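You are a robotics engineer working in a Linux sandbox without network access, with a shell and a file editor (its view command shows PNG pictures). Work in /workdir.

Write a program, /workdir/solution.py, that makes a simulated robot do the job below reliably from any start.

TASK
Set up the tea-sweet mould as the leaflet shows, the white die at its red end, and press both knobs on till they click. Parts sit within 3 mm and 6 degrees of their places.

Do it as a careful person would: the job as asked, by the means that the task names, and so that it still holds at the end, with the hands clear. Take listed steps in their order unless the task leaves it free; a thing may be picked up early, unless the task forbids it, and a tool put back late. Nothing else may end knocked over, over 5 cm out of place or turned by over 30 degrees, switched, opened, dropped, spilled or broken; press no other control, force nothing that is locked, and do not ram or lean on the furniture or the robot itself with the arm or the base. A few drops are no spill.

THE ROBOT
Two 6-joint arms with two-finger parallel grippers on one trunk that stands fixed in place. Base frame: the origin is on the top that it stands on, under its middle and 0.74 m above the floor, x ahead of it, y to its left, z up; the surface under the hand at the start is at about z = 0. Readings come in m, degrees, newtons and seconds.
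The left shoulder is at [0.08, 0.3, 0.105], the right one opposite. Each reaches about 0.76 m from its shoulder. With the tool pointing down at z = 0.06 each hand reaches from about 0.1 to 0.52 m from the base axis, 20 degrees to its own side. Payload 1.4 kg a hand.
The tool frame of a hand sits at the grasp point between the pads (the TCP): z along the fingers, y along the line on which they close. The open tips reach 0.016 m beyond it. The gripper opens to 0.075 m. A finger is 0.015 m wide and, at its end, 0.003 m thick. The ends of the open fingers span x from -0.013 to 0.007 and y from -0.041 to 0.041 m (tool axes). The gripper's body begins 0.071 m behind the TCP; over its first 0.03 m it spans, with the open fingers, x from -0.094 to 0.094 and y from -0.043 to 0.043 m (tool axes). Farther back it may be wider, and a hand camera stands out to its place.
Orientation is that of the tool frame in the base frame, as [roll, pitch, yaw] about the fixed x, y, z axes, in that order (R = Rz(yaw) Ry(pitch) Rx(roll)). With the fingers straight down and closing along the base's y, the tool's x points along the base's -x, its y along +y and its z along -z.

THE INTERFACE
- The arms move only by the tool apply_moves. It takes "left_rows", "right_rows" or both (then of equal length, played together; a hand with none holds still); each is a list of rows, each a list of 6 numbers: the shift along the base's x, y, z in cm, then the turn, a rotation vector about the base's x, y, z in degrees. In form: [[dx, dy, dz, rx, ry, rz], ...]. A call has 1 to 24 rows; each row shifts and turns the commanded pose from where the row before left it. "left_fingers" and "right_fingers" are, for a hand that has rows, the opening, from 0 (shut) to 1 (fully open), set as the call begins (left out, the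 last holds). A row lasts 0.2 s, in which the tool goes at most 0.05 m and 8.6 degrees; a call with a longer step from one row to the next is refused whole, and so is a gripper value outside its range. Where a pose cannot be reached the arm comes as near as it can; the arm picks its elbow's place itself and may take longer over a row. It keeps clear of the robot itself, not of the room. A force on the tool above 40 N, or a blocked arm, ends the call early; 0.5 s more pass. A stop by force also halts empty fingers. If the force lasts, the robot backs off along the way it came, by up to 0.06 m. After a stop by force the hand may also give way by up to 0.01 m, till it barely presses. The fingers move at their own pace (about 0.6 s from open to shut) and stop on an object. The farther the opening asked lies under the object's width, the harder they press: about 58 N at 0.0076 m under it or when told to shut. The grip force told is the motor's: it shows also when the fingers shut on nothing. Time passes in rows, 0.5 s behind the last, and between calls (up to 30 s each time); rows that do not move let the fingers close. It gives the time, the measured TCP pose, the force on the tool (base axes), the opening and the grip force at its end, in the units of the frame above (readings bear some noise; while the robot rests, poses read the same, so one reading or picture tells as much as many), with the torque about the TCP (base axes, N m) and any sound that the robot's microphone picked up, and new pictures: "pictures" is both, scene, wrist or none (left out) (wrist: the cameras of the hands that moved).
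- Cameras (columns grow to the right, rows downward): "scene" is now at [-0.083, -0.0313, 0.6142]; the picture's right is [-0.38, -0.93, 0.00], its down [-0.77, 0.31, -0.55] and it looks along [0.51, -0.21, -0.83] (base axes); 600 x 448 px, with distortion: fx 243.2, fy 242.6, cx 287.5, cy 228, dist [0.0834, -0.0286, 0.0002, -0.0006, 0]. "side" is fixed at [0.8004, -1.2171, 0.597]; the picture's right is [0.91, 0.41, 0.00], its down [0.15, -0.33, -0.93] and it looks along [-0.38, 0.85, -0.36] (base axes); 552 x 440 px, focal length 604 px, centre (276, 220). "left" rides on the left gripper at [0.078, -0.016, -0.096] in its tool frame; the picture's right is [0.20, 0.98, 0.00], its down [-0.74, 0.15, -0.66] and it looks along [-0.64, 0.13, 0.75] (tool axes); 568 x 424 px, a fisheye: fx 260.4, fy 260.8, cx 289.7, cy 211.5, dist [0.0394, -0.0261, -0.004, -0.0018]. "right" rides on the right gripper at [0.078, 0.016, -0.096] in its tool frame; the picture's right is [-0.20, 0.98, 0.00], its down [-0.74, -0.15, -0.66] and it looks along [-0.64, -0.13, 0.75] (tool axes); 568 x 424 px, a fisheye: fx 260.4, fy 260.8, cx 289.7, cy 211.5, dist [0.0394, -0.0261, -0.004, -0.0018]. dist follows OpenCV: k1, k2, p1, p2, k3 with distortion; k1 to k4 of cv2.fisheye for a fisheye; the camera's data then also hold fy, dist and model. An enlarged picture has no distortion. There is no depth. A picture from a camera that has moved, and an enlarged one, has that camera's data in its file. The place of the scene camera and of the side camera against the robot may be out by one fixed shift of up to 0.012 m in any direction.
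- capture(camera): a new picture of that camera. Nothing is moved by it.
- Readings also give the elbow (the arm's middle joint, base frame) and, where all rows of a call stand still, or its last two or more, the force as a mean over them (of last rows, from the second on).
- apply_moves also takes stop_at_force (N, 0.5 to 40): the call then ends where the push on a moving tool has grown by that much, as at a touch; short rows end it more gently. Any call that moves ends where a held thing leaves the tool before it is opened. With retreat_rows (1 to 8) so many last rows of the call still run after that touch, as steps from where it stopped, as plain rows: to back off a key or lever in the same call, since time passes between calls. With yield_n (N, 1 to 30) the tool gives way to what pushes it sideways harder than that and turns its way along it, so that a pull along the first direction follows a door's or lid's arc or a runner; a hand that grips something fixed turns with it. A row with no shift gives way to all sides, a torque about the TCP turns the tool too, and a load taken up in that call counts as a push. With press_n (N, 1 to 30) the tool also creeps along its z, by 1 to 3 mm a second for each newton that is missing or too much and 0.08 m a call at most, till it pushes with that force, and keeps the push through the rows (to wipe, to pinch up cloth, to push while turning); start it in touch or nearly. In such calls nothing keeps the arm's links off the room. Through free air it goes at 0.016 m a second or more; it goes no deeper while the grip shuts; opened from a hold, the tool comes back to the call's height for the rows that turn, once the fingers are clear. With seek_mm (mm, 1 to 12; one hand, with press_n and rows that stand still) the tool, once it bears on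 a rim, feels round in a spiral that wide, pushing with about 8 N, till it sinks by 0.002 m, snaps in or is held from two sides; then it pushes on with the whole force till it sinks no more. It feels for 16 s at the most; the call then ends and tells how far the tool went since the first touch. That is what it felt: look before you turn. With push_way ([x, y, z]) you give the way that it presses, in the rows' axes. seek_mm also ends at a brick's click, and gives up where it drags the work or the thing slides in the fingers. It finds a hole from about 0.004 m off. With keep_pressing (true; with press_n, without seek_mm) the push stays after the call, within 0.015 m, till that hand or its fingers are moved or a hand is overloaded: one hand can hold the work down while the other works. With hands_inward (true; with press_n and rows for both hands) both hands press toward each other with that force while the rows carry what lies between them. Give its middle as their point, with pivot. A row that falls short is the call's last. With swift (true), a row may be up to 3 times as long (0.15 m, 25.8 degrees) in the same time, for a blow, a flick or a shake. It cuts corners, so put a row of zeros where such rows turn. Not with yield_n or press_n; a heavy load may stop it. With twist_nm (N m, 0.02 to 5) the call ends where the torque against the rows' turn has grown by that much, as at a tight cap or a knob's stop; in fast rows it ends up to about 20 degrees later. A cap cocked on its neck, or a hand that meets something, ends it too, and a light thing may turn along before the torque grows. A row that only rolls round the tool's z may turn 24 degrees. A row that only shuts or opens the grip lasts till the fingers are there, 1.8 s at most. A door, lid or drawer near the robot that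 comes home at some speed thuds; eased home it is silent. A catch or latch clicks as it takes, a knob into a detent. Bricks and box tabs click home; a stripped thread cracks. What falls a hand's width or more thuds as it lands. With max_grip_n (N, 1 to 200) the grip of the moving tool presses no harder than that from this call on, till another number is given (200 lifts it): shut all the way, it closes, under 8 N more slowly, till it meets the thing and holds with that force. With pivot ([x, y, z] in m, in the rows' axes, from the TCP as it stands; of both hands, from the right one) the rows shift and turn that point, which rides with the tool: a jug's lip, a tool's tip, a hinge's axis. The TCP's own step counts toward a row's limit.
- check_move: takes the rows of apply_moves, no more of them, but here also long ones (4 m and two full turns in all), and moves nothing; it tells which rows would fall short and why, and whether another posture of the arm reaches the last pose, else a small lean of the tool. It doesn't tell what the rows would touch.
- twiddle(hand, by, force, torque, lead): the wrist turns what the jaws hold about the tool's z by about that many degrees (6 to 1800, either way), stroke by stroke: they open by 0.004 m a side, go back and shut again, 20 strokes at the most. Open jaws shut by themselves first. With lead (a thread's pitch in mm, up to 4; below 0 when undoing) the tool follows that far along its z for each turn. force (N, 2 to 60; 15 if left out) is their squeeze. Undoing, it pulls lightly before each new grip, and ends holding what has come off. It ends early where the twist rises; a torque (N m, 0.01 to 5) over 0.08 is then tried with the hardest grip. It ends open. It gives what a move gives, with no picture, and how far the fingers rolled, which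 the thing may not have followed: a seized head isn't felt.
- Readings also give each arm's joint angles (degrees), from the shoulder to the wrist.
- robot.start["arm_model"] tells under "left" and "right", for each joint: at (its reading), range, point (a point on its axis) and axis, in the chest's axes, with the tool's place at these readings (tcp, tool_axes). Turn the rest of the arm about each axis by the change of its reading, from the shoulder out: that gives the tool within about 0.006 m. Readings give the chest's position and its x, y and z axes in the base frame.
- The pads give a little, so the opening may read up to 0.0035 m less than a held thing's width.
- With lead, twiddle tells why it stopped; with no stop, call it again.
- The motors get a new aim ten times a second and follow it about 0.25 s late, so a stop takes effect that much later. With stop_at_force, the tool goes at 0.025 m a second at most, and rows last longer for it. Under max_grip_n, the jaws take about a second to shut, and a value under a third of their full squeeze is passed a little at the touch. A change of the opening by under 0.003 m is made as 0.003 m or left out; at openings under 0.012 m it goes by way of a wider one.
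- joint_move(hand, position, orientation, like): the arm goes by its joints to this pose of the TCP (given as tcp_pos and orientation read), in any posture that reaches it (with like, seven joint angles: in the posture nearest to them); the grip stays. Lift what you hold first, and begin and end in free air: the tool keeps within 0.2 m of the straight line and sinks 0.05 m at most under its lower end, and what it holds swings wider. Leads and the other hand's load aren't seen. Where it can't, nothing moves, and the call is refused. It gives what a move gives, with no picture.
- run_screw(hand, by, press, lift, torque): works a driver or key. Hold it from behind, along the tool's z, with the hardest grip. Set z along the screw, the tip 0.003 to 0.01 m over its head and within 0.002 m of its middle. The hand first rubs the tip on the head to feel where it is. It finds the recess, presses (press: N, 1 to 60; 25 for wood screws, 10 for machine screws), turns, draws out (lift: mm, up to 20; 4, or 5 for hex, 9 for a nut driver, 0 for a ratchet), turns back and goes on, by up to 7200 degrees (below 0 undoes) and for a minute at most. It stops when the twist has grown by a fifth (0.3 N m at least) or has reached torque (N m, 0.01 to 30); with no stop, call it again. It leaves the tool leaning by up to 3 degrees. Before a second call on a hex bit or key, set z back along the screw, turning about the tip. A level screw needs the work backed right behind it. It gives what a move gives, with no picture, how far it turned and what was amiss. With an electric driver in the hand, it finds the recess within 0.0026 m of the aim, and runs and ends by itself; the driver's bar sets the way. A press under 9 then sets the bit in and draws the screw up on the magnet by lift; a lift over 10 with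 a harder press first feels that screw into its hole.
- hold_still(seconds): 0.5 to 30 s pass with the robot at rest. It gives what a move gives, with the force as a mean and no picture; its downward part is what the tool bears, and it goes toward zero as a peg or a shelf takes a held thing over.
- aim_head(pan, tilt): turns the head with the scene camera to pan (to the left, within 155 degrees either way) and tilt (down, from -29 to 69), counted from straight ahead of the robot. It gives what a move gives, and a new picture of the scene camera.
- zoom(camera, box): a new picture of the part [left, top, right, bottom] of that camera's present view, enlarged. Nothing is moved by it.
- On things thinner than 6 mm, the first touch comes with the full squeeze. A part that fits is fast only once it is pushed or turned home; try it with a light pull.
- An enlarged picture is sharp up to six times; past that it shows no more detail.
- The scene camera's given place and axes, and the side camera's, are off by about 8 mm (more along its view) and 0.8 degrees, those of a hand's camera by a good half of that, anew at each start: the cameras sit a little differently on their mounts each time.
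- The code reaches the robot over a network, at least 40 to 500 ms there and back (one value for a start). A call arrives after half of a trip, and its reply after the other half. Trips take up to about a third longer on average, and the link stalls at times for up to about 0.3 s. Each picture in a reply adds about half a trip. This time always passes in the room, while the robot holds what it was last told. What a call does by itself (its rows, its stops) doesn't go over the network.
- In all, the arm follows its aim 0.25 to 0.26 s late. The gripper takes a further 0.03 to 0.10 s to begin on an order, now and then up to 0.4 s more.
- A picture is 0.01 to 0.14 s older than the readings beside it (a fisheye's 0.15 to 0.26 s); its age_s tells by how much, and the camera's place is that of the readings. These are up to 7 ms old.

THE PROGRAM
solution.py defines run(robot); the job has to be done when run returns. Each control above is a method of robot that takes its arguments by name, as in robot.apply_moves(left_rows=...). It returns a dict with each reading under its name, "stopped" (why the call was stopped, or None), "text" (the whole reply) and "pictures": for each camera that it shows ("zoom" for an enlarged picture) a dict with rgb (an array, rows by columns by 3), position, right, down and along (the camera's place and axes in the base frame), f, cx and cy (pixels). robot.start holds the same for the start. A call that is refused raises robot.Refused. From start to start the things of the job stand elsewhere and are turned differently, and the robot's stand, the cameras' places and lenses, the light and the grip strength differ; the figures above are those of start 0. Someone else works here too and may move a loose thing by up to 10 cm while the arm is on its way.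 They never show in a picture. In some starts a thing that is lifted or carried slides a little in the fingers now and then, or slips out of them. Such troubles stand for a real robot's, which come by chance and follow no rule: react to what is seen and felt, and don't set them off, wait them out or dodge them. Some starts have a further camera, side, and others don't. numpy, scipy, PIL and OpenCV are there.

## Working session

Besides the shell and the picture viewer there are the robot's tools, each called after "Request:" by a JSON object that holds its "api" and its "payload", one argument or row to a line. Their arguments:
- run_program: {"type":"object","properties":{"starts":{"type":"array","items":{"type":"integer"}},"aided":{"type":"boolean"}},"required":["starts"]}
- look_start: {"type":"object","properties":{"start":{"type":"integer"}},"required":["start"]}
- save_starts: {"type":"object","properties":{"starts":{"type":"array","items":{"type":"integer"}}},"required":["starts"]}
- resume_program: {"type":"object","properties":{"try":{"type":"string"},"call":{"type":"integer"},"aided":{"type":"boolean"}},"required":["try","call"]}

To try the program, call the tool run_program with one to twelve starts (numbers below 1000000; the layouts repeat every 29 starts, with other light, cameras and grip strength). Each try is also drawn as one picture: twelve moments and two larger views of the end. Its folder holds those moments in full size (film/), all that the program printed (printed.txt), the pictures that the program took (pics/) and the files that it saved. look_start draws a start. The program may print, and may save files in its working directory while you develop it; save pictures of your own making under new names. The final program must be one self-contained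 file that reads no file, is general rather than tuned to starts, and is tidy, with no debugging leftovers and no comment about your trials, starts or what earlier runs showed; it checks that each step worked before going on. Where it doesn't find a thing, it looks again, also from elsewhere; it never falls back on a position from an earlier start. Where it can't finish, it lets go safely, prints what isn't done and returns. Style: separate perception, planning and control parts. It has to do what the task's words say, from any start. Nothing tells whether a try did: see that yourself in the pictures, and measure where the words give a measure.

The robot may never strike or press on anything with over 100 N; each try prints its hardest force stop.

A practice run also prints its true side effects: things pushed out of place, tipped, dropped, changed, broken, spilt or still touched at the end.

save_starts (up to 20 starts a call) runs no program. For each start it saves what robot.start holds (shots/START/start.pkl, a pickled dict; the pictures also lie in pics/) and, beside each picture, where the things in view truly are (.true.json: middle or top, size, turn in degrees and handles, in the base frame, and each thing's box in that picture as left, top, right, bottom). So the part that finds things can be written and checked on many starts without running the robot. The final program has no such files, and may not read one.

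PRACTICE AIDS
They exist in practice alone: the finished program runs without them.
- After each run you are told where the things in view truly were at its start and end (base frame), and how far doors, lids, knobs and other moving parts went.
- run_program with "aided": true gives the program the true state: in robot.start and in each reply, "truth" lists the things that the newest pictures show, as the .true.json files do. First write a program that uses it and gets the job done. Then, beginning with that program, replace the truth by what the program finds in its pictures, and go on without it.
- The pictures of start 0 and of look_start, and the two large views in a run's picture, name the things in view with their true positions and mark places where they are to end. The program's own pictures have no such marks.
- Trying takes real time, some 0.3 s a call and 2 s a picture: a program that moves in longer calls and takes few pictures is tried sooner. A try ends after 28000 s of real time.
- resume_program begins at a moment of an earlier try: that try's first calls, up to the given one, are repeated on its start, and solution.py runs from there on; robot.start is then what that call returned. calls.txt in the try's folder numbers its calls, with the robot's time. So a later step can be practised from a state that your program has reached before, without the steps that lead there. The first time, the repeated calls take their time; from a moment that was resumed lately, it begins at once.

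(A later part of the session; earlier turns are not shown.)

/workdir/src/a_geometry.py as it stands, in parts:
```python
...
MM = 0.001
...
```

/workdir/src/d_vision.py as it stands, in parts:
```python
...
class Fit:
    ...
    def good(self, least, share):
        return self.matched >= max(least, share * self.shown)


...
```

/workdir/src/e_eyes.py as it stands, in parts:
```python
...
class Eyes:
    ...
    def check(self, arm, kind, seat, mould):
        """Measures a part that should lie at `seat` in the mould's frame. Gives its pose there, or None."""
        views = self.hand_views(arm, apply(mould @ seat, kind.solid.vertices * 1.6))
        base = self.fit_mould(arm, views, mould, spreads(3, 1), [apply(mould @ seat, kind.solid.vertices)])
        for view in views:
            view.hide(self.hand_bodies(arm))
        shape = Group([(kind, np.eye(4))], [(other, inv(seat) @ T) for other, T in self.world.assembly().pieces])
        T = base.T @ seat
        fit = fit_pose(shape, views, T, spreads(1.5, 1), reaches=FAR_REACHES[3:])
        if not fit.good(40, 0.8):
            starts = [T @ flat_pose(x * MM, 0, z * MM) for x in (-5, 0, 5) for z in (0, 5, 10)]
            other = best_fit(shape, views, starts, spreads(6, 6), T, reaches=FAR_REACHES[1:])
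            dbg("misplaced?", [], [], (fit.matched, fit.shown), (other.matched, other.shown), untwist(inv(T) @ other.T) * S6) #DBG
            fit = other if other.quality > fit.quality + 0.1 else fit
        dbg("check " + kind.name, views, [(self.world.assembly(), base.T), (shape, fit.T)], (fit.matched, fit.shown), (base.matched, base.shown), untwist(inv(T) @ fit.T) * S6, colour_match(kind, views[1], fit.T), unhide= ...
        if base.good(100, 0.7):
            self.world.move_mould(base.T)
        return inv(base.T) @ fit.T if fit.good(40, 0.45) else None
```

```bash
cd /workdir; cat src/h_job.py; cat dev/dbg.py; cat build.py
```

```text
class Job:
    """Does the leaflet's steps one by one, and checks each before it goes on."""

    HOVER = 0.065
    TRIES = 8
    HEAD_AIMS = ((-15, 58), (-30, 52), (0, 52))

    def __init__(self, robot):
        self.robot = robot
        self.steps = leaflet_steps()
        self.world = World(self.steps)
        self.arms = [Arm(robot, "right"), Arm(robot, "left")]
        self.eyes = Eyes(robot, self.world)
        self.planner = Planner(self.world, self.arms)
        self.active = None      # the arm that is out over the table

    # ----- getting about -----

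    def travel(self, arm, q):
        if self.active not in (None, arm):
            self.park()
        self.active = arm
        arm.follow(self.planner.route(arm, q))

    def park(self):
        if self.active:
            self.travel(self.active, self.planner.parking(self.active))
            self.active = None

    # ----- getting to know the table -----

    def prepare(self):
        if self.world.mould is None:
            for arm in self.arms:
                arm.swing(self.planner.parking(arm))
        self.park()
        for pan, tilt in self.HEAD_AIMS:
            self.robot.aim_head(pan=pan, tilt=tilt)
            if self.eyes.find_fixtures():
                break
        else:
            raise Mishap("the mould and its leaflet are not in sight")
        right, left = self.arms
        self.calibrate(right, (0.02, 0.02, 2 * DEG))
        self.park()
        self.eyes.register_scene()
        self.eyes.survey()
        mould = self.world.mould
        self.calibrate(left, (0.006, 0.006, 0.8 * DEG))
        left.model.stand = mould @ inv(self.world.mould) @ left.model.stand
        self.world.move_mould(mould)

    def calibrate(self, arm, mould_spread):
        guess, moulds, fingers = self.world.mould, [], []
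        for q in self.planner.viewpoints(arm):
            self.travel(arm, q)
            self.eyes.sight_mould(arm, moulds, fingers)
            if moulds:
                self.world.move_mould(calibrate(arm.model, moulds, fingers, guess, mould_spread))
            if len(moulds) == 6:
                break
        dbg("calibrated", [], [], len(moulds), len(fingers), np.degrees(arm.model.offsets), untwist(arm.model.mount_error) * S6, self.world.mould[:2, 3] * 1000, yaw_of(self.world.mould) / DEG) #DBG
        if len(moulds) < 3:
            raise Mishap(f"the {arm.hand} hand's camera does not find the mould")

    def find(self, step):
        """A loose part for this step. If none is known, the hands' cameras search the table."""
        def known():
            return [part for part in self.world.loose(step.kind) if part.T is not None]

        if not known():
            for arm, q in self.planner.lookouts(self.eyes.hiding_places()):
                self.travel(arm, q)
                self.eyes.look_around(arm)
                if known():
                    break
            else:
                raise Mishap(f"no {step.kind.name} is to be found")
        return min(known(), key=lambda part: gap(part.T, self.world.mould @ step.seat))

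    # ----- taking a part -----

    def look_at(self, arm, part):
        if not self.eyes.look_at(arm, part):
            raise Mishap(f"the {part.kind.name} is not where it was")

    def approach(self, part, step):
        """Brings an open hand just over the part. Gives the plan for it, and the hand's height over its grip."""
        plan = None
        for _ in range(7):
            last, plan = plan, self.planner.transfer(part, step, self.eyes.bare, plan)
            if plan is None:
                raise Mishap(f"no hand can take the {part.kind.name}")
            arm, seen = plan.arm, part.T
            dbg("plan " + part.kind.name, [], [], arm.hand, round(plan.cost, 2), np.degrees(arm.model.joints(plan.pick)), "tilt", np.degrees(np.arcsin(plan.hold[0, 2])), plan.hold[:3, 3] * 1000, None if plan.spot is None else plan.spot[:3, 3]) #DBG
            if not (last and last.arm is arm and alike(last.pick, plan.pick, 20 * MM, 17 * DEG)):
                self.travel(arm, arm.model.nearest_joints(shifted(plan.pick, UP * self.HOVER)))
                if abs(arm.opening - wide_opening(part.kind)) > 3 * MM:
                    arm.grip(wide_opening(part.kind))
                self.look_at(arm, part)
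                continue
            height = apply(seen, part.kind.solid.vertices)[:, 2].max() - apply(plan.pick, Hand.TIP)[:, 2].min() + 8 * MM
            arm.settle(shifted(plan.pick, UP * height), 2 * MM)
            self.look_at(arm, part)
            if alike(seen, part.T, 6 * MM, 6 * DEG):
                plan.pick = part.T @ inv(seen) @ plan.pick
                return plan, height
            plan = None
        raise Mishap(f"the {part.kind.name} does not stay in one place")

    def pick(self, part, step):
        """Takes the part, and gives the plan that it was taken for."""
        plan, height = self.approach(part, step)
        arm, kind = plan.arm, part.kind
        part.T = None
        for stage in (max(height - 20 * MM, 4 * MM), 0.0):
            if arm.plumb(plan.pick, stage, 2 * MM, 2 if stage else 8, (0.8, 0.7 if stage else 0.3)) > stage + 5.5 * MM:
                raise Mishap(f"the fingers met something on their way to the {kind.name}")
        arm.grip(0)
        dbg("grip", [], [], arm.opening * 1000, arm.reply[arm.hand + "_gripper_force"], (arm.tool[:3, 3] - plan.pick[:3, 3]) * 1000) #DBG
        if not arm.grips(kind):
            arm.grip(wide_opening(kind))
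            raise Mishap(f"the fingers missed the {kind.name}")
        hold = plan.hold @ inv(plan.pick) @ arm.tool
        arm.load = Load(part, pose(plan.hold[:3, :3] if kind.round else hold[:3, :3], hold[:3, 3] * (1, 0, 1)))
        return plan

    # ----- setting a part down -----

    def carry(self, arm, goal, entry, offset):
        """Brings the held part to this offset from `goal`, and gives the turn of it that the hand is set for."""
        kind, hold = arm.load.part.kind, arm.load.hold
        T = self.planner.placing(arm, kind, hold, goal, entry)[1]
        if T is None:
            raise Mishap(f"the hand has no room to set the {kind.name} down")
        self.travel(arm, arm.model.nearest_joints(shifted(T, offset)))
        if not arm.grips(kind):
            raise Mishap(f"the {kind.name} has slipped out")
        return inv(goal) @ T @ inv(hold)

    def let_go(self, arm):
        kind, arm.load = arm.load.part.kind, None
        arm.relax()
        arm.grip(loose_opening(kind))
        arm.plumb(arm.tool, 0.05, 4 * MM, 0, (0.7, 0.7))

    def set_down(self, arm, spot):
        part = arm.load.part
        T = spot @ self.carry(arm, spot, 0.0, UP * 0.025) @ arm.load.hold
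        arm.settle(shifted(T, UP * 10 * MM), 3 * MM, 1)
        arm.plumb(T, -4 * MM, shake=(0.7, 0.3))
        part.T = self.eyes.at_rest(part.kind, arm.held)
        dbg("set down", [], [], part.T[:3, 3] * 1000, arm.reply[arm.hand + "_contact_force"]) #DBG
        self.let_go(arm)

    # ----- putting a part into the mould -----

    def present(self, arm, step):
        """Carries the held part to the mould and measures both. Gives the mould's pose and the part's seat in it."""
        for _ in range(3):
            mould, hold = self.world.mould, arm.load.hold
            offset = UP * (step.entry + 20 * MM)
            if step.kind is BOARD:      # held straight over the mould, the board would hide it
                offset = offset + UP * 10 * MM - mould[:3, 1] * 0.085
            seat = step.seat @ self.carry(arm, mould @ step.seat, step.entry, offset)
            base = self.eyes.inspect(arm, mould, spreads(6, 1.5))
            if not base.good(60, 0.6):
                raise Mishap("the mould is not where it was")
            self.world.move_mould(base.T)
            if alike(hold, arm.load.hold, 5 * MM, 4 * DEG) and alike(mould, base.T, 12 * MM, 4 * DEG):
                return base.T, seat
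        raise Mishap(f"the {step.kind.name} does not stay put in the fingers")

    def line_up(self, arm, step, mould, seat):
        """Brings the held part to rest just over its seat. Gives the mould's pose as measured from there."""
        solid = step.kind.solid
        foot, height = solid.vertices[solid.vertices[:, 2] < -solid.half[2] + MM], step.entry + 4 * MM + 0.025 * solid.half[0]
        tolerance = 0.8 * MM + 0.003 * solid.half[0]
        for _ in range(3):
            arm.settle(shifted(mould @ seat @ arm.load.hold, UP * height), tolerance)
            mould = self.eyes.inspect(arm, mould, spreads(1, 0.25)).T
            miss = np.linalg.norm((apply(inv(mould @ seat) @ arm.held, foot) - foot)[:, :2], axis=1).max()
            dbg("aim", [], [], miss * 1000, untwist(inv(mould @ seat) @ arm.held) * S6) #DBG
            if miss < tolerance:
                break
        return mould

    def push_in(self, arm, step, goal):
        """Lowers the held part into its seat; `goal` is the tool's pose there. Tells whether it got home."""
        caught = step.entry - 3.5 * MM
        height = arm.plumb(goal, step.entry - 8 * MM, 1.0 * MM, 6, (0.7, 0.9))
        dbg("entered", [], [], height * 1000, untwist(inv(goal @ inv(arm.load.hold)) @ arm.held) * S6, arm.reply[arm.hand + "_contact_force"]) #DBG
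        if height > caught:
            return False
        height = arm.plumb(goal, -3 * MM, 1.5 * MM, 6, (0.7, 0.7))
        dbg("pushed", [], [], height * 1000, untwist(inv(goal @ inv(arm.load.hold)) @ arm.held) * S6, arm.reply[arm.hand + "_contact_force"]) #DBG
        if step.kind is KNOB:
            arm.press(25, 20)
            height = arm.tool[2, 3] - goal[2, 3]
            dbg("pressed", [], [], height * 1000, untwist(inv(goal @ inv(arm.load.hold)) @ arm.held) * S6, arm.reply[arm.hand + "_contact_force"]) #DBG
        return height < 3 * MM

    def insert(self, arm, step):
        part = arm.load.part
        mould, seat = self.present(arm, step)
        for _ in range(3):
            mould = self.line_up(arm, step, mould, seat)
            goal = mould @ seat @ arm.load.hold
            if self.push_in(arm, step, goal):
                break
            arm.plumb(goal, step.entry + 12 * MM, 3 * MM, 0)
        else:
            raise Mishap(f"the {step.title} does not go into its place")
        self.let_go(arm)
        found = self.eyes.check(arm, step.kind, seat, mould)
        if found is None or not alike(seat, found, 2.5 * MM, 4 * DEG):
            raise Mishap(f"the {step.title} does not sit in its place")
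        part.seat = seat @ flat_pose((inv(seat) @ found)[0, 3] * (step.kind is STICK), 0)
        self.world.move_mould(self.world.mould)

    # ----- the whole job -----

    def do(self, step):
        for _ in range(3):
            plan = self.pick(self.find(step), step)
            if plan.spot is None:
                return self.insert(plan.arm, step)
            self.set_down(plan.arm, plan.spot)
        raise Mishap(f"no grip brings the {step.title} to its place")

    def clear_hands(self):
        """Sets down what is held, and takes the hand away from the table."""
        arm = self.active
        if arm:
            arm.relax()
            if arm.load and not arm.grips(arm.load.part.kind):
                arm.load = None
            if arm.load:
                self.set_down(arm, self.planner.lay_by(arm, self.eyes.bare))
            self.park()

    def recover(self):
        if self.eyes.ready:
            self.clear_hands()
            self.eyes.survey()

    def persist(self, task):
        """Tries a task until it works, with a fresh look at the table after each mishap."""
        for attempt in range(self.TRIES):
            try:
                if attempt:
                    self.recover()
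                task()
                return True
            except Exception as mishap:
                print("Trouble:", mishap)
                dbg_trace(mishap) #DBG
        return False

    def run(self):
        left = list(self.steps)
        if dbg_resume(self, left) or self.persist(self.prepare): #DBG
        if self.persist(self.prepare): #FINAL
            while left and self.persist(lambda: self.do(left[0])):
                left.pop(0)
                dbg_checkpoint(self, left) #DBG
        self.persist(self.clear_hands)
        print("Not done: " + ", ".join(step.title for step in left) if left else "The mould is set up.")


def run(robot):
    robot = dbg_wrap(robot) #DBG
    Job(robot).run()
"""Development hooks: log, overlays, record and replay."""
import sys,os,pickle,time,json,glob,numpy as np,cv2
np.set_printoptions(linewidth=220,suppress=True,precision=2,legacy='1.25')
S6=np.array([1e3]*3+[180/np.pi]*3)
STATE={'n':0,'t':0,'k':0,'out':'dbg','pe':None,'save':True}
class Rec:
    def __init__(s,robot):
        s._r=robot; s.Refused=robot.Refused; s.start=robot.start; dbg_start(s); s.f=open('log.pkl','wb'); s._put('start',{},s.start)
    def _put(s,n,k,r):
        r=dict(r); r['pictures']={c:{a:b for a,b in P.items() if a!='rgb'} for c,P in r.get('pictures',{}).items()}
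        pickle.dump((n,k,r),s.f); s.f.flush()
    def __getattr__(s,n):
        f=getattr(s._r,n)
        def g(**k):
            STATE['n']+=1
            try: r=f(**k)
            except s.Refused as e:
                s._put(n,k,{'refused':str(e)}); print('REFUSED',n,e); raise
            STATE['t']=r.get('t',STATE['t']); s._put(n,k,r); return r
        return g
def read_log(run):
    f=open(f'/workdir/runs/{run}/log.pkl','rb'); L=[]; files=[p for p in sorted(glob.glob(f'/workdir/runs/{run}/pics/*.png'),key=lambda p:int(os.path.basename(p).split('_')[0])) if '/000_' not in p]
    while True:
        try: L.append(pickle.load(f))
        except EOFError: return L
        for c,P in L[-1][2]['pictures'].items(): P['file']=(files.pop(0) if files else None) if len(L)>1 else f'/workdir/runs/{run}/pics/000_{c}.png'
def with_rgb(run,i,r):
    r=dict(r); r['pictures']={c:dict(P,rgb=cv2.imread(P['file'])[...,::-1].copy()) for c,P in r.get('pictures',{}).items()}; return r
class End(BaseException): pass
class Replay:
    class Refused(Exception): pass
    def __init__(s,run): s.run=run; s.L=read_log(run); s.i=0; s.start=with_rgb(run,0,s.L[0][2]); STATE['n']=0; STATE['k']=0
    def __getattr__(s,n):
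        def g(**k):
            j=s.i+1
            while j<len(s.L) and s.L[j][0]=='apply_moves' and n!='apply_moves': j+=1
            if j>=len(s.L): raise End()
            if n=='apply_moves' and s.L[j][0]!=n: return s.last
            if s.L[j][0]!=n: print('diverged',n,s.L[j][0]); raise End()
            s.i=STATE['n']=j; r=s.L[j][2]
            if 'refused' in r: raise s.Refused(r['refused'])
            if 't' in r: s.last=r
            return with_rgb(s.run,j,r)
        return g
def dbg_wrap(robot): return robot if isinstance(robot,Replay) else Rec(robot)
def dbg(tag,views,items,*args,unhide=False):
    print(f"[{STATE['n']} {STATE['t']:.0f}s] {tag}:",*[round(a,2) if isinstance(a,float) else a for a in args],flush=True,file=out())
    if not views or not STATE['save']: return
    pe=sys._getframe(1).f_globals['project_edges']; ims=[]
    for v in views:
        im=np.clip(v.image-4,0,255); im=np.where((v.hidden>0)[...,None],im*.85+[18,0,18],im).astype(np.uint8); h=v.hidden
        if unhide: v.hidden=v.blind
        for shape,T in items:
            for q in pe(v,T,shape)[1]: cv2.circle(im,tuple((q*8).round().astype(int).tolist()),5,(0,255,255),-1,cv2.LINE_AA,3)
        v.hidden=h; ims.append(im)
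    H=max(i.shape[0] for i in ims); ims=[np.pad(i,((0,H-i.shape[0]),(0,600-i.shape[1]),(0,0))) for i in ims]
    im=np.hstack(ims) if len(ims)<6 else np.vstack([np.hstack(ims[:3]),np.hstack(ims[3:6])])
    os.makedirs(STATE['out'],exist_ok=True); cv2.imwrite(f"{STATE['out']}/{STATE['n']:03d}_{tag.replace(' ','_')}.jpg",im[...,::-1],[1,92])

def out():
    if STATE['out']!='dbg': return sys.stdout
    if 'f' not in STATE: STATE['f']=open('dbg.txt','w')
    return STATE['f']
SKIP=("left_","right_","chest","head","t:","right joints","left joints")
def dbg_reply(arm,reply):
    extra=[l for l in reply['text'].splitlines() if not l.startswith(SKIP)]
    if extra or reply['stopped']: dbg('reply',[],[],reply['stopped'],extra,[k for k in reply if not k.startswith(SKIP+('text','pictures','stopped')) and k!='t'])
def dbg_trace(e):
    import traceback
    dbg('MISHAP',[],[],repr(e))
    if type(e).__name__!='Mishap': traceback.print_exc(file=out()); print('BUG',repr(e))
def dbg_checkpoint(job,left):
    w,e=job.world,job.eyes
    st=dict(left=len(left),mould=w.mould,leaflet=w.leaflet,parts=[(p.T,p.seat) for p in w.parts],eyes={k:v for k,v in e.__dict__.items() if k not in('robot','world')},active=job.active and job.active.hand,
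      arms=[dict(model={k:v for k,v in a.model.__dict__.items() if k!='kinematics'},kin=a.model.kinematics.__dict__,rest={k:v for k,v in a.__dict__.items() if k in('command','adrift','bias')}) for a in job.arms])
    dbg('checkpoint',[],[],len(left))
    if STATE['out']=='dbg': os.makedirs('state',exist_ok=True); pickle.dump(st,open(f"state/{STATE['n']}.pkl",'wb'))
def dbg_resume(job,left):
    if job.robot.start['t']<1: return False
    run,n=open('/workdir/dev/resume.txt').read().split(); st=pickle.load(open(f'/workdir/runs/{run}/state/{n}.pkl','rb')); w=job.world
    STATE['n']=int(n); del left[:len(left)-st['left']]; w.mould,w.leaflet=st['mould'],st['leaflet']; job.eyes.__dict__.update(st['eyes'])
    for p,(T,seat) in zip(w.parts,st['parts']): p.T,p.seat=T,seat
    for a,d in zip(job.arms,st['arms']):
        a.model.__dict__.update(d['model']); a.model.kinematics.__dict__.update(d['kin']); a.__dict__.update(d['rest'])
        if a.hand==st['active']: job.active=a
    return True
def dbg_start(robot):
    """A resumed program's start lacks the arm model: fill it in from the earlier try."""
    if robot.start.get('t',1)<1: return
    run,n=open('/workdir/dev/resume.txt').read().split(); L=read_log(run); first=L[0][2]
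    base=int(open(f'/workdir/runs/{run}/base.txt').read()) if os.path.exists(f'/workdir/runs/{run}/base.txt') else 0
    last=[r for _,_,r in L[:int(n)-base+1] if 'right_tcp_pos' in r][-1]
    robot.start={**first,**last,'pictures':first['pictures'],'arm_model':first['arm_model']}; open('base.txt','w').write(n)
import sys,glob
final=len(sys.argv)>1 and sys.argv[1]=='final'
src='\n\n'.join(open(f).read().strip('\n')+'\n' for f in sorted(glob.glob('/workdir/src/*.py')))
src=''.join(l.replace(' #FINAL','') for l in src.splitlines(True) if ('#DBG' if final else '#FINAL') not in l)
if not final: src="import sys; sys.path.insert(0,'/workdir/dev')\nfrom dbg import *\n"+src
open('/workdir/solution.py','w').write(src); compile(src,'solution.py','exec'); print(len(src.splitlines()),'lines')
```

```bash
cd /workdir; python - <<'E'
import re
def sub(f,a,b):
    s=open(f).read(); assert s.count(a)==1,(f,a,s.count(a)); open(f,'w').write(s.replace(a,b))
sub('src/h_job.py','-solid.half[2] + MM','-solid.half[-1] + MM')
sub('src/e_eyes.py','''        if not fit.good(40, 0.8):
            starts = [T @ flat_pose''','''        if not fit.good(40, 0.6):
            starts = [T @ flat_pose''')
sub('src/e_eyes.py','other.quality > fit.quality + 0.1 else fit','other.quality > fit.quality + 0.2 else fit')
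E
python build.py; cat dev/w6.py; cat dev/w5.py; cat dev/u5.py; cat lay.py; ls runs; cat shots/0/pics/000_right.true.json | head -c 1500
```

```text
1805 lines
exec(open('/workdir/dev/env.py').read())
from lay import things
DATA=pickle.load(open('dev/cal.pkl','rb'))
for (run_,hand),d in DATA.items():
    s=int(run_.split('start')[1])%29; t=[t for t in things(s) if 'base' in t['name']][0]; M=flat_pose(*t['centre'][:2],0,t['yaw']*DEG)
    m=ArmModel(read_log(run_)[0][2],hand); mo=[Sighting(*x) for x in d['moulds']]; fi=[Sighting(*x) for x in d['fingers']]
    for name,g,sp in (('free',d['guess'],(.02,.02,2*DEG)),('true',M,(.0005,.0005,.4*DEG))):
        T=calibrate(m,mo,fi,g,np.array(sp))
        res=np.array([untwist(inv(m.camera(x.q)@x.T)@T)*S6 for x in mo]); chi=sum((x.miss(inv(m.camera(x.q))@T)**2).sum() for x in mo)
        err=np.array([m.tool(x.q)[:3,3]-m.kinematics.forward(x.q)[:3,3] for x in mo])*1000
        print(run_,hand,name,'off',np.degrees(m.offsets),'mould',(T[:2,3]-M[:2,3])*1000,'chi',round(chi),'rms',res.std(0),'tcp err',err.mean(0),'guess',(d['guess'][:2,3]-M[:2,3]).round(3)*1000)
exec(open('/workdir/dev/env.py').read())
import os
from lay import things
DATA=pickle.load(open('dev/cal.pkl','rb')) if os.path.exists('dev/cal.pkl') else {}
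_cal=calibrate
def dbg(*a,**k): pass
for run_ in sys.argv[1:]:
    def calibrate(model,moulds,fingers,guess,spread):
        DATA[run_,model.hand]=dict(moulds=[(s.q,s.T,s.weights) for s in moulds],fingers=[(s.q,s.T,s.weights) for s in fingers],guess=guess,spread=spread); return _cal(model,moulds,fingers,guess,spread)
    try: Job(Replay(run_)).prepare()
    except BaseException as e: print(repr(e))
pickle.dump(DATA,open('dev/cal.pkl','wb'))
exec(open('/workdir/dev/env.py').read())
from lay import things
class Fake:
    def __init__(s,st): s.start=st
def truth_job(s):
    st=pickle.load(open(f'shots/{s}/start.pkl','rb')); j=Job(Fake(st)); w=j.world
    for t in things(s):
        n=t['name']; T=flat_pose(*t['centre'],t['yaw']*DEG)
        if 'base' in n: w.mould=levelled(T)
        elif 'leaflet' in n: w.leaflet=levelled(T)@flat_pose(0,-.0965)
        elif 'tray' not in n:
            k=STICK if 'stick' in n else KNOB if 'knob' in n else BOARD if 'board' in n else DIES[DIE_ORDER.index(n.split()[0])]
            free=[p for p in w.loose(k) if p.T is None]
            if free: free[0].T=T@flat_pose(0,0,0,np.pi/2*(k is STICK))
    if w.leaflet is None: w.leaflet=w.mould@flat_pose(0,.22)
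    return j
if __name__=='__main__':
  spots=np.array([(x,y,0) for x in np.arange(.1,.22,.01) for y in np.arange(-.2,.1,.01)]+[(x,y,0) for x in np.arange(.2,.4,.01) for y in np.arange(-.62,-.55,.01)])
  for s in sys.argv[1:]:
    j=truth_job(s); t0=time.time(); out=[len(j.planner.viewpoints(a)) for a in j.arms]
    for step in j.steps:
        ps=[p for p in j.world.loose(step.kind) if p.T is not None]
        if not ps: out.append('?'); continue
        p=min(ps,key=lambda p:gap(p.T,j.world.mould@step.seat)); txt=''
        for _ in range(3):
            pl=j.planner.transfer(p,step,spots)
            if pl is None: txt+=f'NONE{p.T[:2,3]}'; break
            txt+=f"{pl.arm.hand[0]}{np.degrees(np.arcsin(pl.hold[0,2])):.0f}({pl.cost:.0f})"
            if pl.spot is None: break
            p.T=pl.spot; txt+='>'
        out.append(txt); p.seat=step.seat; j.world.move_mould(j.world.mould)
    print(s,*out,f'{time.time()-t0:.0f}s')
import json,glob,pickle,numpy as np,sys
def things(s):
    T={}
    for f in glob.glob(f'shots/{s}/pics/*.true.json'):
        for t in json.load(open(f))['things']:
            if t['centre'][2]>-0.05: T[(t['name'],tuple(t['centre']))]=t
    return [t for k,t in sorted(T.items())]
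if __name__=='__main__':
  for s in sys.argv[1:]:
    st=pickle.load(open(f'shots/{s}/start.pkl','rb'))
    print('---',s,len(st['pictures']),st['head pan, tilt'],st['right_tcp_pos'][:2])
    sh={'sweet mould base':'BASE','six-hole board':'board','rest stick':'st','wooden knob':'kn','tea-sweet mould leaflet':'leaf'}
    print('; '.join(f"{sh.get(t['name'],t['name'].replace(' flower die',''))} {t['centre'][0]:.2f},{t['centre'][1]:.2f}"+(f" {t['yaw']:.0f}" if 'die' not in t['name'] and 'knob' not in t['name'] else '')+(f" tilt{t['tilt']}" if t['tilt'] else '') for t in things(s) if 'tray' not in t['name']))
001_start0
004_start0
005_start0
005_start12
005_start3
005_start7
006_start0
006_start12
006_start3
007_start0
008_start0
009_start0
010_start0
011_start0
012_start0
012_start32
012_start41
{"time_s": 0.0, "things": [{"name": "sweet mould base", "centre": [0.27, -0.15, 0.038], "size": [0.38, 0.08, 0.076], "yaw": -94.0, "tilt": 0, "foot_top_z": [0.0, 0.076], "box": [425, 40, 582, 183]}, {"name": "rest stick", "centre": [0.519, -0.445, 0.011], "size": [0.016, 0.12, 0.022], "yaw": -50.0, "tilt": 0, "foot_top_z": [0.0, 0.022], "box": [317, 276, 381, 321]}, {"name": "rest stick", "centre": [0.339, -0.449, 0.018], "size": [0.016, 0.12, 0.022], "yaw": 2.0, "tilt": 0, "foot_top_z": [0.007, 0.029], "box": [284, 185, 405, 234]}, {"name": "white flower die", "centre": [0.337, 0.134, 0.027], "size": [0.028, 0.028, 0.039], "yaw": -91.0, "tilt": 0, "foot_top_z": [0.007, 0.046]}, {"name": "yellow flower die", "centre": [0.276, 0.199, 0.027], "size": [0.028, 0.028, 0.039], "yaw": -91.0, "tilt": 0, "foot_top_z": [0.007, 0.046]}, {"name": "green flower die", "centre": [0.467, 0.05, 0.02], "size": [0.028, 0.028, 0.039], "yaw": -44.0, "tilt": 0, "foot_top_z": [0.0, 0.039], "box": [571, 214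, 583, 238]}, {"name": "pink flower die", "centre": [0.275, 0.135, 0.027], "size": [0.028, 0.028, 0.039], "yaw": -91.0, "tilt": 0, "foot_top_z": [0.007, 0.046]}, {"name": "blue flower die", "centre": [0.4, 0.197, 0.027], "size": [0.028, 0.028, 0.039], "yaw": -91.0, "tilt": 0, "foot_top_z": [0.007, 0.046]}, {"name": "black flower die", "centre": [0.338, 0.198, 0.027], "size": [0.028, 0.028, 0.039], "yaw": -91.0, "tilt": 0, "foot_top_z": [0.007, 0.046]}, {"name": "six-hole board", "centre": [0.37, -
```

Request:
{"api": "run_program", "payload": {
  "starts": [41,58,60,63,64,65]
}}

```text
start 41: the program ran to its end; ended at 934 s after 481 calls; force stops 0; side effects: none; picture: runs/013_start41/film.png
truly, at the start (base frame, m): sweet mould base middle [0.285, -0.133, 0.038], turned -88.0 degrees; rest stick middle [0.402, -0.43, 0.018], turned 3.0 degrees; rest stick middle [0.347, -0.433, 0.018], turned 3.0 degrees; white flower die middle [0.34, 0.128, 0.027], turned -90.0 degrees; yellow flower die middle [0.278, 0.192, 0.027], turned -90.0 degrees; green flower die middle [0.438, 0.071, 0.02], turned -55.0 degrees; pink flower die middle [0.278, 0.128, 0.027], turned -90.0 degrees; blue flower die middle [0.519, 0.162, 0.02], turned 56.0 degrees; black flower die middle [0.34, 0.192, 0.027], turned -90.0 degrees; six-hole board middle [0.38, -0.144, 0.01], turned -92.0 degrees; wooden knob middle [0.253, -0.378, 0.02], turned 91.0 degrees; wooden knob middle [0.284, -0.468, 0.02], turned -87.0 degrees; die tray middle [0.34, 0.16, 0.006], turned -90.0 degrees; fittings tray middle [0.337, -0.433, 0.006], turned -87.0 degrees; tea-sweet mould leaflet middle [0.599, -0.116, 0.133], turned -92.0 degrees
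truly, at the end (base frame, m): sweet mould base middle [0.201, -0.548, 0.038], turned -144.0 degrees; rest stick middle [0.088, -0.623, 0.033], turned 35.0 degrees; rest stick middle [0.311, -0.47, 0.033], turned 36.0 degrees; white flower die middle [0.286, -0.487, 0.036], turned -156.0 degrees; yellow flower die middle [0.252, -0.511, 0.036], turned -153.0 degrees; green flower die middle [0.218, -0.536, 0.036], turned -135.0 degrees; pink flower die middle [0.184, -0.561, 0.036], turned -166.0 degrees; blue flower die middle [0.15, -0.585, 0.036], turned -22.0 degrees; black flower die middle [0.116, -0.61, 0.036], turned -134.0 degrees; six-hole board middle [0.2, -0.548, 0.054], turned -144.0 degrees; wooden knob middle [0.331, -0.454, 0.078], turned 160.0 degrees; wooden knob middle [0.313, -0.65, 0.02], turned -55.0 degrees; fittings tray middle [0.342, -0.596, 0.006], turned -54.0 degrees
Trouble: the fingers met something on their way to the blue die
Trouble: the hand has no room to set the black die down
Trouble: no hand can take the knob
REFUSED apply_moves row 1 steps farther than a row can; nothing moved
Trouble: row 1 steps farther than a row can; nothing moved
BUG Refused('row 1 steps farther than a row can; nothing moved')
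Trouble: no hand can take the knob
Trouble: no hand can take the knob
Trouble: no hand can take the knob
Trouble: no hand can take the knob
Trouble: no hand can take the knob
Trouble: no hand can take the knob
Not done: knob at the plain end

start 58: the program ran to its end; ended at 921 s after 450 calls; force stops 3, the hardest at 52 N; side effects: mould board is still touched; mould knob is still touched; picture: runs/013_start58/film.png
truly, at the start (base frame, m): sweet mould base middle [0.27, -0.15, 0.038], turned -94.0 degrees; rest stick middle [0.519, -0.445, 0.011], turned -50.0 degrees; rest stick middle [0.339, -0.449, 0.018], turned 2.0 degrees; white flower die middle [0.337, 0.134, 0.027], turned -91.0 degrees; yellow flower die middle [0.276, 0.199, 0.027], turned -91.0 degrees; green flower die middle [0.467, 0.05, 0.02], turned -44.0 degrees; pink flower die middle [0.275, 0.135, 0.027], turned -91.0 degrees; blue flower die middle [0.4, 0.197, 0.027], turned -91.0 degrees; black flower die middle [0.338, 0.198, 0.027], turned -91.0 degrees; six-hole board middle [0.37, -0.143, 0.01], turned -90.0 degrees; wooden knob middle [0.273, -0.42, 0.02], turned -88.0 degrees; wooden knob middle [0.275, -0.484, 0.02], turned -88.0 degrees; fittings tray middle [0.329, -0.449, 0.006], turned -88.0 degrees; die tray middle [0.337, 0.166, 0.006], turned -91.0 degrees; platter lid middle [0.59, -0.43, -0.15], turned -90.0 degrees
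truly, at the end (base frame, m): sweet mould base middle [0.206, -0.148, 0.038], turned -73.0 degrees; rest stick middle [0.245, -0.277, 0.033], turned 107.0 degrees; rest stick middle [0.168, -0.018, 0.033], turned 107.0 degrees; white flower die middle [0.176, -0.048, 0.036], turned -94.0 degrees; yellow flower die middle [0.188, -0.088, 0.036], turned -85.0 degrees; green flower die middle [0.199, -0.128, 0.036], turned -56.0 degrees; pink flower die middle [0.212, -0.167, 0.036], turned -79.0 degrees; blue flower die middle [0.223, -0.208, 0.036], turned -120.0 degrees; black flower die middle [0.236, -0.248, 0.036], turned -59.0 degrees; six-hole board middle [0.206, -0.147, 0.054], turned -74.0 degrees; wooden knob middle [0.163, 0.013, 0.089], turned -64.0 degrees; wooden knob middle [0.278, -0.484, 0.02], turned -87.0 degrees; die tray middle [0.337, 0.166, 0.006], turned -91.0 degrees
Trouble: the right arm was stopped: stopped in row 1 (right hand): the force on the tool passed its limit at 40 N (the readings are from after the stop); the commanded pose is now the measured one
Trouble: something holds the right hand back
Trouble: something holds the right hand back
REFUSED apply_moves row 1 steps farther than a row can; nothing moved
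Trouble: row 1 steps farther than a row can; nothing moved
BUG Refused('row 1 steps farther than a row can; nothing moved')
Trouble: the right arm was stopped: stopped in row 6 (right hand): the force on the tool passed its limit at 52 N (the readings are from after the stop); the commanded pose is now the measured one
Trouble: something holds the right hand back
REFUSED apply_moves row 1 steps farther than a row can; nothing moved
Trouble: row 1 steps farther than a row can; nothing moved
BUG Refused('row 1 steps farther than a row can; nothing moved')
Trouble: the right arm was stopped: stopped in row 6 (right hand): the force on the tool passed its limit at 50 N (the readings are from after the stop); the commanded pose is now the measured one
Trouble: something holds the right hand back
Trouble: something holds the right hand back
Trouble: something holds the right hand back
Trouble: something holds the right hand back
Trouble: something holds the right hand back
Trouble: something holds the right hand back
Trouble: something holds the right hand back
Trouble: something holds the right hand back
Not done: knob at the red end, knob at the plain end

start 60: the program ran to its end; ended at 823 s after 454 calls; force stops 0; side effects: none; picture: runs/013_start60/film.png
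truly, at the start (base frame, m): sweet mould base middle [0.271, -0.15, 0.038], turned -94.0 degrees; rest stick middle [0.502, -0.469, 0.011], turned 136.0 degrees; rest stick middle [0.314, -0.449, 0.018], turned 4.0 degrees; white flower die middle [0.329, 0.136, 0.027], turned -86.0 degrees; yellow flower die middle [0.263, 0.195, 0.027], turned -86.0 degrees; green flower die middle [0.445, 0.07, 0.02], turned -103.0 degrees; pink flower die middle [0.267, 0.131, 0.027], turned -86.0 degrees; blue flower die middle [0.481, 0.151, 0.02], turned 172.0 degrees; black flower die middle [0.324, 0.2, 0.027], turned -86.0 degrees; six-hole board middle [0.406, -0.147, 0.01], turned -90.0 degrees; wooden knob middle [0.248, -0.421, 0.02], turned -86.0 degrees; wooden knob middle [0.252, -0.485, 0.02], turned -86.0 degrees; fittings tray middle [0.304, -0.45, 0.006], turned -86.0 degrees; die tray middle [0.327, 0.168, 0.006], turned -86.0 degrees
truly, at the end (base frame, m): sweet mould base middle [0.182, -0.543, 0.038], turned -155.0 degrees; rest stick middle [0.06, -0.6, 0.033], turned -155.0 degrees; rest stick middle [0.305, -0.486, 0.033], turned 25.0 degrees; white flower die middle [0.277, -0.498, 0.036], turned 162.0 degrees; yellow flower die middle [0.24, -0.516, 0.036], turned -168.0 degrees; green flower die middle [0.201, -0.534, 0.036], turned -157.0 degrees; pink flower die middle [0.164, -0.552, 0.036], turned -155.0 degrees; blue flower die middle [0.125, -0.57, 0.036], turned 46.0 degrees; black flower die middle [0.087, -0.588, 0.036], turned -136.0 degrees; six-hole board middle [0.181, -0.543, 0.054], turned -155.0 degrees; wooden knob middle [0.327, -0.474, 0.078], turned -26.0 degrees; wooden knob middle [0.276, -0.661, 0.02], turned -65.0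 degrees; fittings tray middle [0.313, -0.615, 0.006], turned -65.0 degrees; die tray middle [0.327, 0.168, 0.006], turned -86.0 degrees
Trouble: no hand can take the knob
Trouble: no hand can take the knob
Trouble: no hand can take the knob
Trouble: no hand can take the knob
Trouble: no hand can take the knob
Trouble: no hand can take the knob
Trouble: no hand can take the knob
Trouble: no hand can take the knob
Not done: knob at the plain end

start 63: the program ran to its end; ended at 436 s after 265 calls; force stops 0; side effects: none; picture: runs/013_start63/film.png
truly, at the start (base frame, m): sweet mould base middle [0.277, -0.092, 0.038], turned -90.0 degrees; rest stick middle [0.486, -0.339, 0.011], turned 87.0 degrees; rest stick middle [0.313, -0.379, 0.018], turned 0.0 degrees; white flower die middle [0.359, 0.178, 0.027], turned -87.0 degrees; yellow flower die middle [0.294, 0.239, 0.027], turned -87.0 degrees; green flower die middle [0.421, 0.181, 0.027], turned -87.0 degrees; pink flower die middle [0.163, 0.092, 0.02], turned 110.0 degrees; blue flower die middle [0.418, 0.245, 0.027], turned -87.0 degrees; black flower die middle [0.356, 0.242, 0.027], turned -87.0 degrees; six-hole board middle [0.387, -0.07, 0.01], turned -87.0 degrees; wooden knob middle [0.234, -0.318, 0.02], turned 37.0 degrees; wooden knob middle [0.249, -0.411, 0.02], turned -90.0 degrees; die tray middle [0.358, 0.21, 0.006], turned -87.0 degrees; fittings tray middle [0.303, -0.379, 0.006], turned -90.0 degrees; tea-sweet mould leaflet middle [0.592, -0.08, 0.133], turned -86.0 degrees
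truly, at the end (base frame, m): sweet mould base middle [0.277, -0.092, 0.038], turned -90.0 degrees; rest stick middle [0.17, -0.014, 0.011], turned 161.0 degrees; rest stick middle [0.344, -0.506, 0.011], turned 51.0 degrees; white flower die middle [0.359, 0.178, 0.027], turned -87.0 degrees; yellow flower die middle [0.294, 0.239, 0.027], turned -87.0 degrees; green flower die middle [0.421, 0.181, 0.027], turned -87.0 degrees; pink flower die middle [0.163, 0.092, 0.02], turned 110.0 degrees; blue flower die middle [0.418, 0.245, 0.027], turned -87.0 degrees; black flower die middle [0.356, 0.242, 0.027], turned -87.0 degrees; six-hole board middle [0.387, -0.07, 0.01], turned -87.0 degrees; wooden knob middle [0.234, -0.318, 0.02], turned 37.0 degrees; wooden knob middle [0.249, -0.411, 0.02], turned -90.0 degrees; fittings tray middle [0.303, -0.379, 0.006], turned -90.0 degrees; die tray middle [0.358, 0.21, 0.006], turned -87.0 degrees
Trouble: the fingers met something on their way to the stick
Trouble: the hand has no room to set the stick down
Trouble: the stick does not stay in one place
Trouble: the stick is not where it was
Trouble: the fingers met something on their way to the stick
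Trouble: the fingers met something on their way to the stick
Trouble: the hand has no room to set the stick down
Trouble: the stick does not stay in one place
Not done: rest stick at the red end, rest stick at the plain end, white die, yellow die, green die, pink die, blue die, black die, six-hole board, knob at the red end, knob at the plain end

start 64: the program ran to its end; ended at 1051 s after 496 calls; force stops 0; side effects: none; picture: runs/013_start64/film.png
truly, at the start (base frame, m): sweet mould base middle [0.279, -0.143, 0.038], turned -90.0 degrees; rest stick middle [0.41, -0.444, 0.018], turned -2.0 degrees; rest stick middle [0.355, -0.443, 0.018], turned -2.0 degrees; white flower die middle [0.33, 0.13, 0.027], turned -91.0 degrees; yellow flower die middle [0.268, 0.195, 0.027], turned -91.0 degrees; green flower die middle [0.392, 0.13, 0.027], turned -91.0 degrees; pink flower die middle [0.18, 0.049, 0.02], turned 10.0 degrees; blue flower die middle [0.392, 0.194, 0.027], turned -91.0 degrees; black flower die middle [0.33, 0.194, 0.027], turned -91.0 degrees; six-hole board middle [0.412, -0.137, 0.01], turned -83.0 degrees; wooden knob middle [0.278, -0.381, 0.02], turned -26.0 degrees; wooden knob middle [0.289, -0.473, 0.02], turned -92.0 degrees; die tray middle [0.33, 0.162, 0.006], turned -91.0 degrees; fittings tray middle [0.345, -0.442, 0.006], turned -92.0 degrees; tea-sweet mould leaflet middle [0.582, -0.134, 0.133], turned -89.0 degrees
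truly, at the end (base frame, m): sweet mould base middle [0.235, -0.534, 0.038], turned -152.0 degrees; rest stick middle [0.116, -0.598, 0.033], turned 28.0 degrees; rest stick middle [0.354, -0.47, 0.033], turned 28.0 degrees; white flower die middle [0.327, -0.484, 0.036], turned 177.0 degrees; yellow flower die middle [0.29, -0.504, 0.036], turned 160.0 degrees; green flower die middle [0.253, -0.524, 0.036], turned -176.0 degrees; pink flower die middle [0.217, -0.544, 0.036], turned -53.0 degrees; blue flower die middle [0.18, -0.564, 0.036], turned 156.0 degrees; black flower die middle [0.143, -0.584, 0.036], turned -143.0 degrees; six-hole board middle [0.234, -0.534, 0.054], turned -152.0 degrees; wooden knob middle [0.375, -0.458, 0.078], turned -25.0 degrees; wooden knob middle [0.34, -0.642, 0.02], turned -63.0 degrees; fittings tray middle [0.376, -0.594, 0.006], turned -62.0 degrees; die tray middle [0.33, 0.163, 0.006], turned -91.0 degrees
Trouble: the hand has no room to set the stick down
Trouble: no hand can take the knob
REFUSED apply_moves row 1 steps farther than a row can; nothing moved
Trouble: row 1 steps farther than a row can; nothing moved
BUG Refused('row 1 steps farther than a row can; nothing moved')
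Trouble: no hand can take the knob
Trouble: no hand can take the knob
Trouble: no hand can take the knob
Trouble: no hand can take the knob
Trouble: no hand can take the knob
Trouble: no hand can take the knob
Not done: knob at the plain end

start 65: the program ran to its end; ended at 1107 s after 558 calls; force stops 0; side effects: none; picture: runs/013_start65/film.png
truly, at the start (base frame, m): sweet mould base middle [0.278, -0.127, 0.038], turned -83.0 degrees; rest stick middle [0.526, -0.439, 0.011], turned 146.0 degrees; rest stick middle [0.338, -0.448, 0.018], turned -5.0 degrees; white flower die middle [0.34, 0.128, 0.027], turned -90.0 degrees; yellow flower die middle [0.278, 0.192, 0.027], turned -90.0 degrees; green flower die middle [0.448, -0.007, 0.02], turned -82.0 degrees; pink flower die middle [0.278, 0.128, 0.027], turned -90.0 degrees; blue flower die middle [0.518, 0.106, 0.02], turned -122.0 degrees; black flower die middle [0.34, 0.192, 0.027], turned -90.0 degrees; six-hole board middle [0.39, -0.14, 0.01], turned -90.0 degrees; wooden knob middle [0.276, -0.411, 0.02], turned -95.0 degrees; wooden knob middle [0.271, -0.475, 0.02], turned -95.0 degrees; fittings tray middle [0.328, -0.448, 0.006], turned -95.0 degrees; die tray middle [0.34, 0.16, 0.006], turned -90.0 degrees; wooden press screw middle [0.228, -0.405, -0.316], turned 0.0 degrees
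truly, at the end (base frame, m): sweet mould base middle [0.238, -0.566, 0.038], turned -130.0 degrees; rest stick middle [0.152, -0.67, 0.033], turned -131.0 degrees; rest stick middle [0.325, -0.462, 0.033], turned 50.0 degrees; white flower die middle [0.306, -0.485, 0.036], turned -156.0 degrees; yellow flower die middle [0.279, -0.518, 0.036], turned 164.0 degrees; green flower die middle [0.252, -0.55, 0.036], turned -66.0 degrees; pink flower die middle [0.225, -0.582, 0.036], turned -140.0 degrees; blue flower die middle [0.198, -0.614, 0.036], turned 169.0 degrees; black flower die middle [0.171, -0.646, 0.036], turned -149.0 degrees; six-hole board middle [0.238, -0.566, 0.054], turned -130.0 degrees; wooden knob middle [0.341, -0.444, 0.078], turned -76.0 degrees; wooden knob middle [0.242, -0.804, 0.02], turned -59.0 degrees; fittings tray middle [0.274, -0.752, 0.006], turned -58.0 degrees; die tray middle [0.34, 0.16, 0.006], turned -90.0 degrees
truly, parts that move: brown mailer right inner wall turns from 90 (shut) to 0 (open) degrees: 0 at the start, 0 to 0 on the way, 0 at the end; brown mailer right outer wall turns from 90 (shut) to 0 (open) degrees: -0 at the start, -0 to -0 on the way, -0 at the end; brown mailer front wall turns from 90 (shut) to 0 (open) degrees: 0 at the start, 0 to 0 on the way, 0 at the end; brown mailer right front ear turns from 90 (shut) to 0 (open) degrees: -0 at the start, -0 to -0 on the way, -0 at the end
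Trouble: the stick does not stay in one place
Trouble: the fingers met something on their way to the stick
Trouble: the black die does not go into its place
Trouble: no hand can take the knob
Trouble: no hand can take the knob
Trouble: no hand can take the knob
Trouble: no hand can take the knob
Trouble: no hand can take the knob
Trouble: no hand can take the knob
Trouble: no hand can take the knob
Trouble: no hand can take the knob
Not done: knob at the plain end
```

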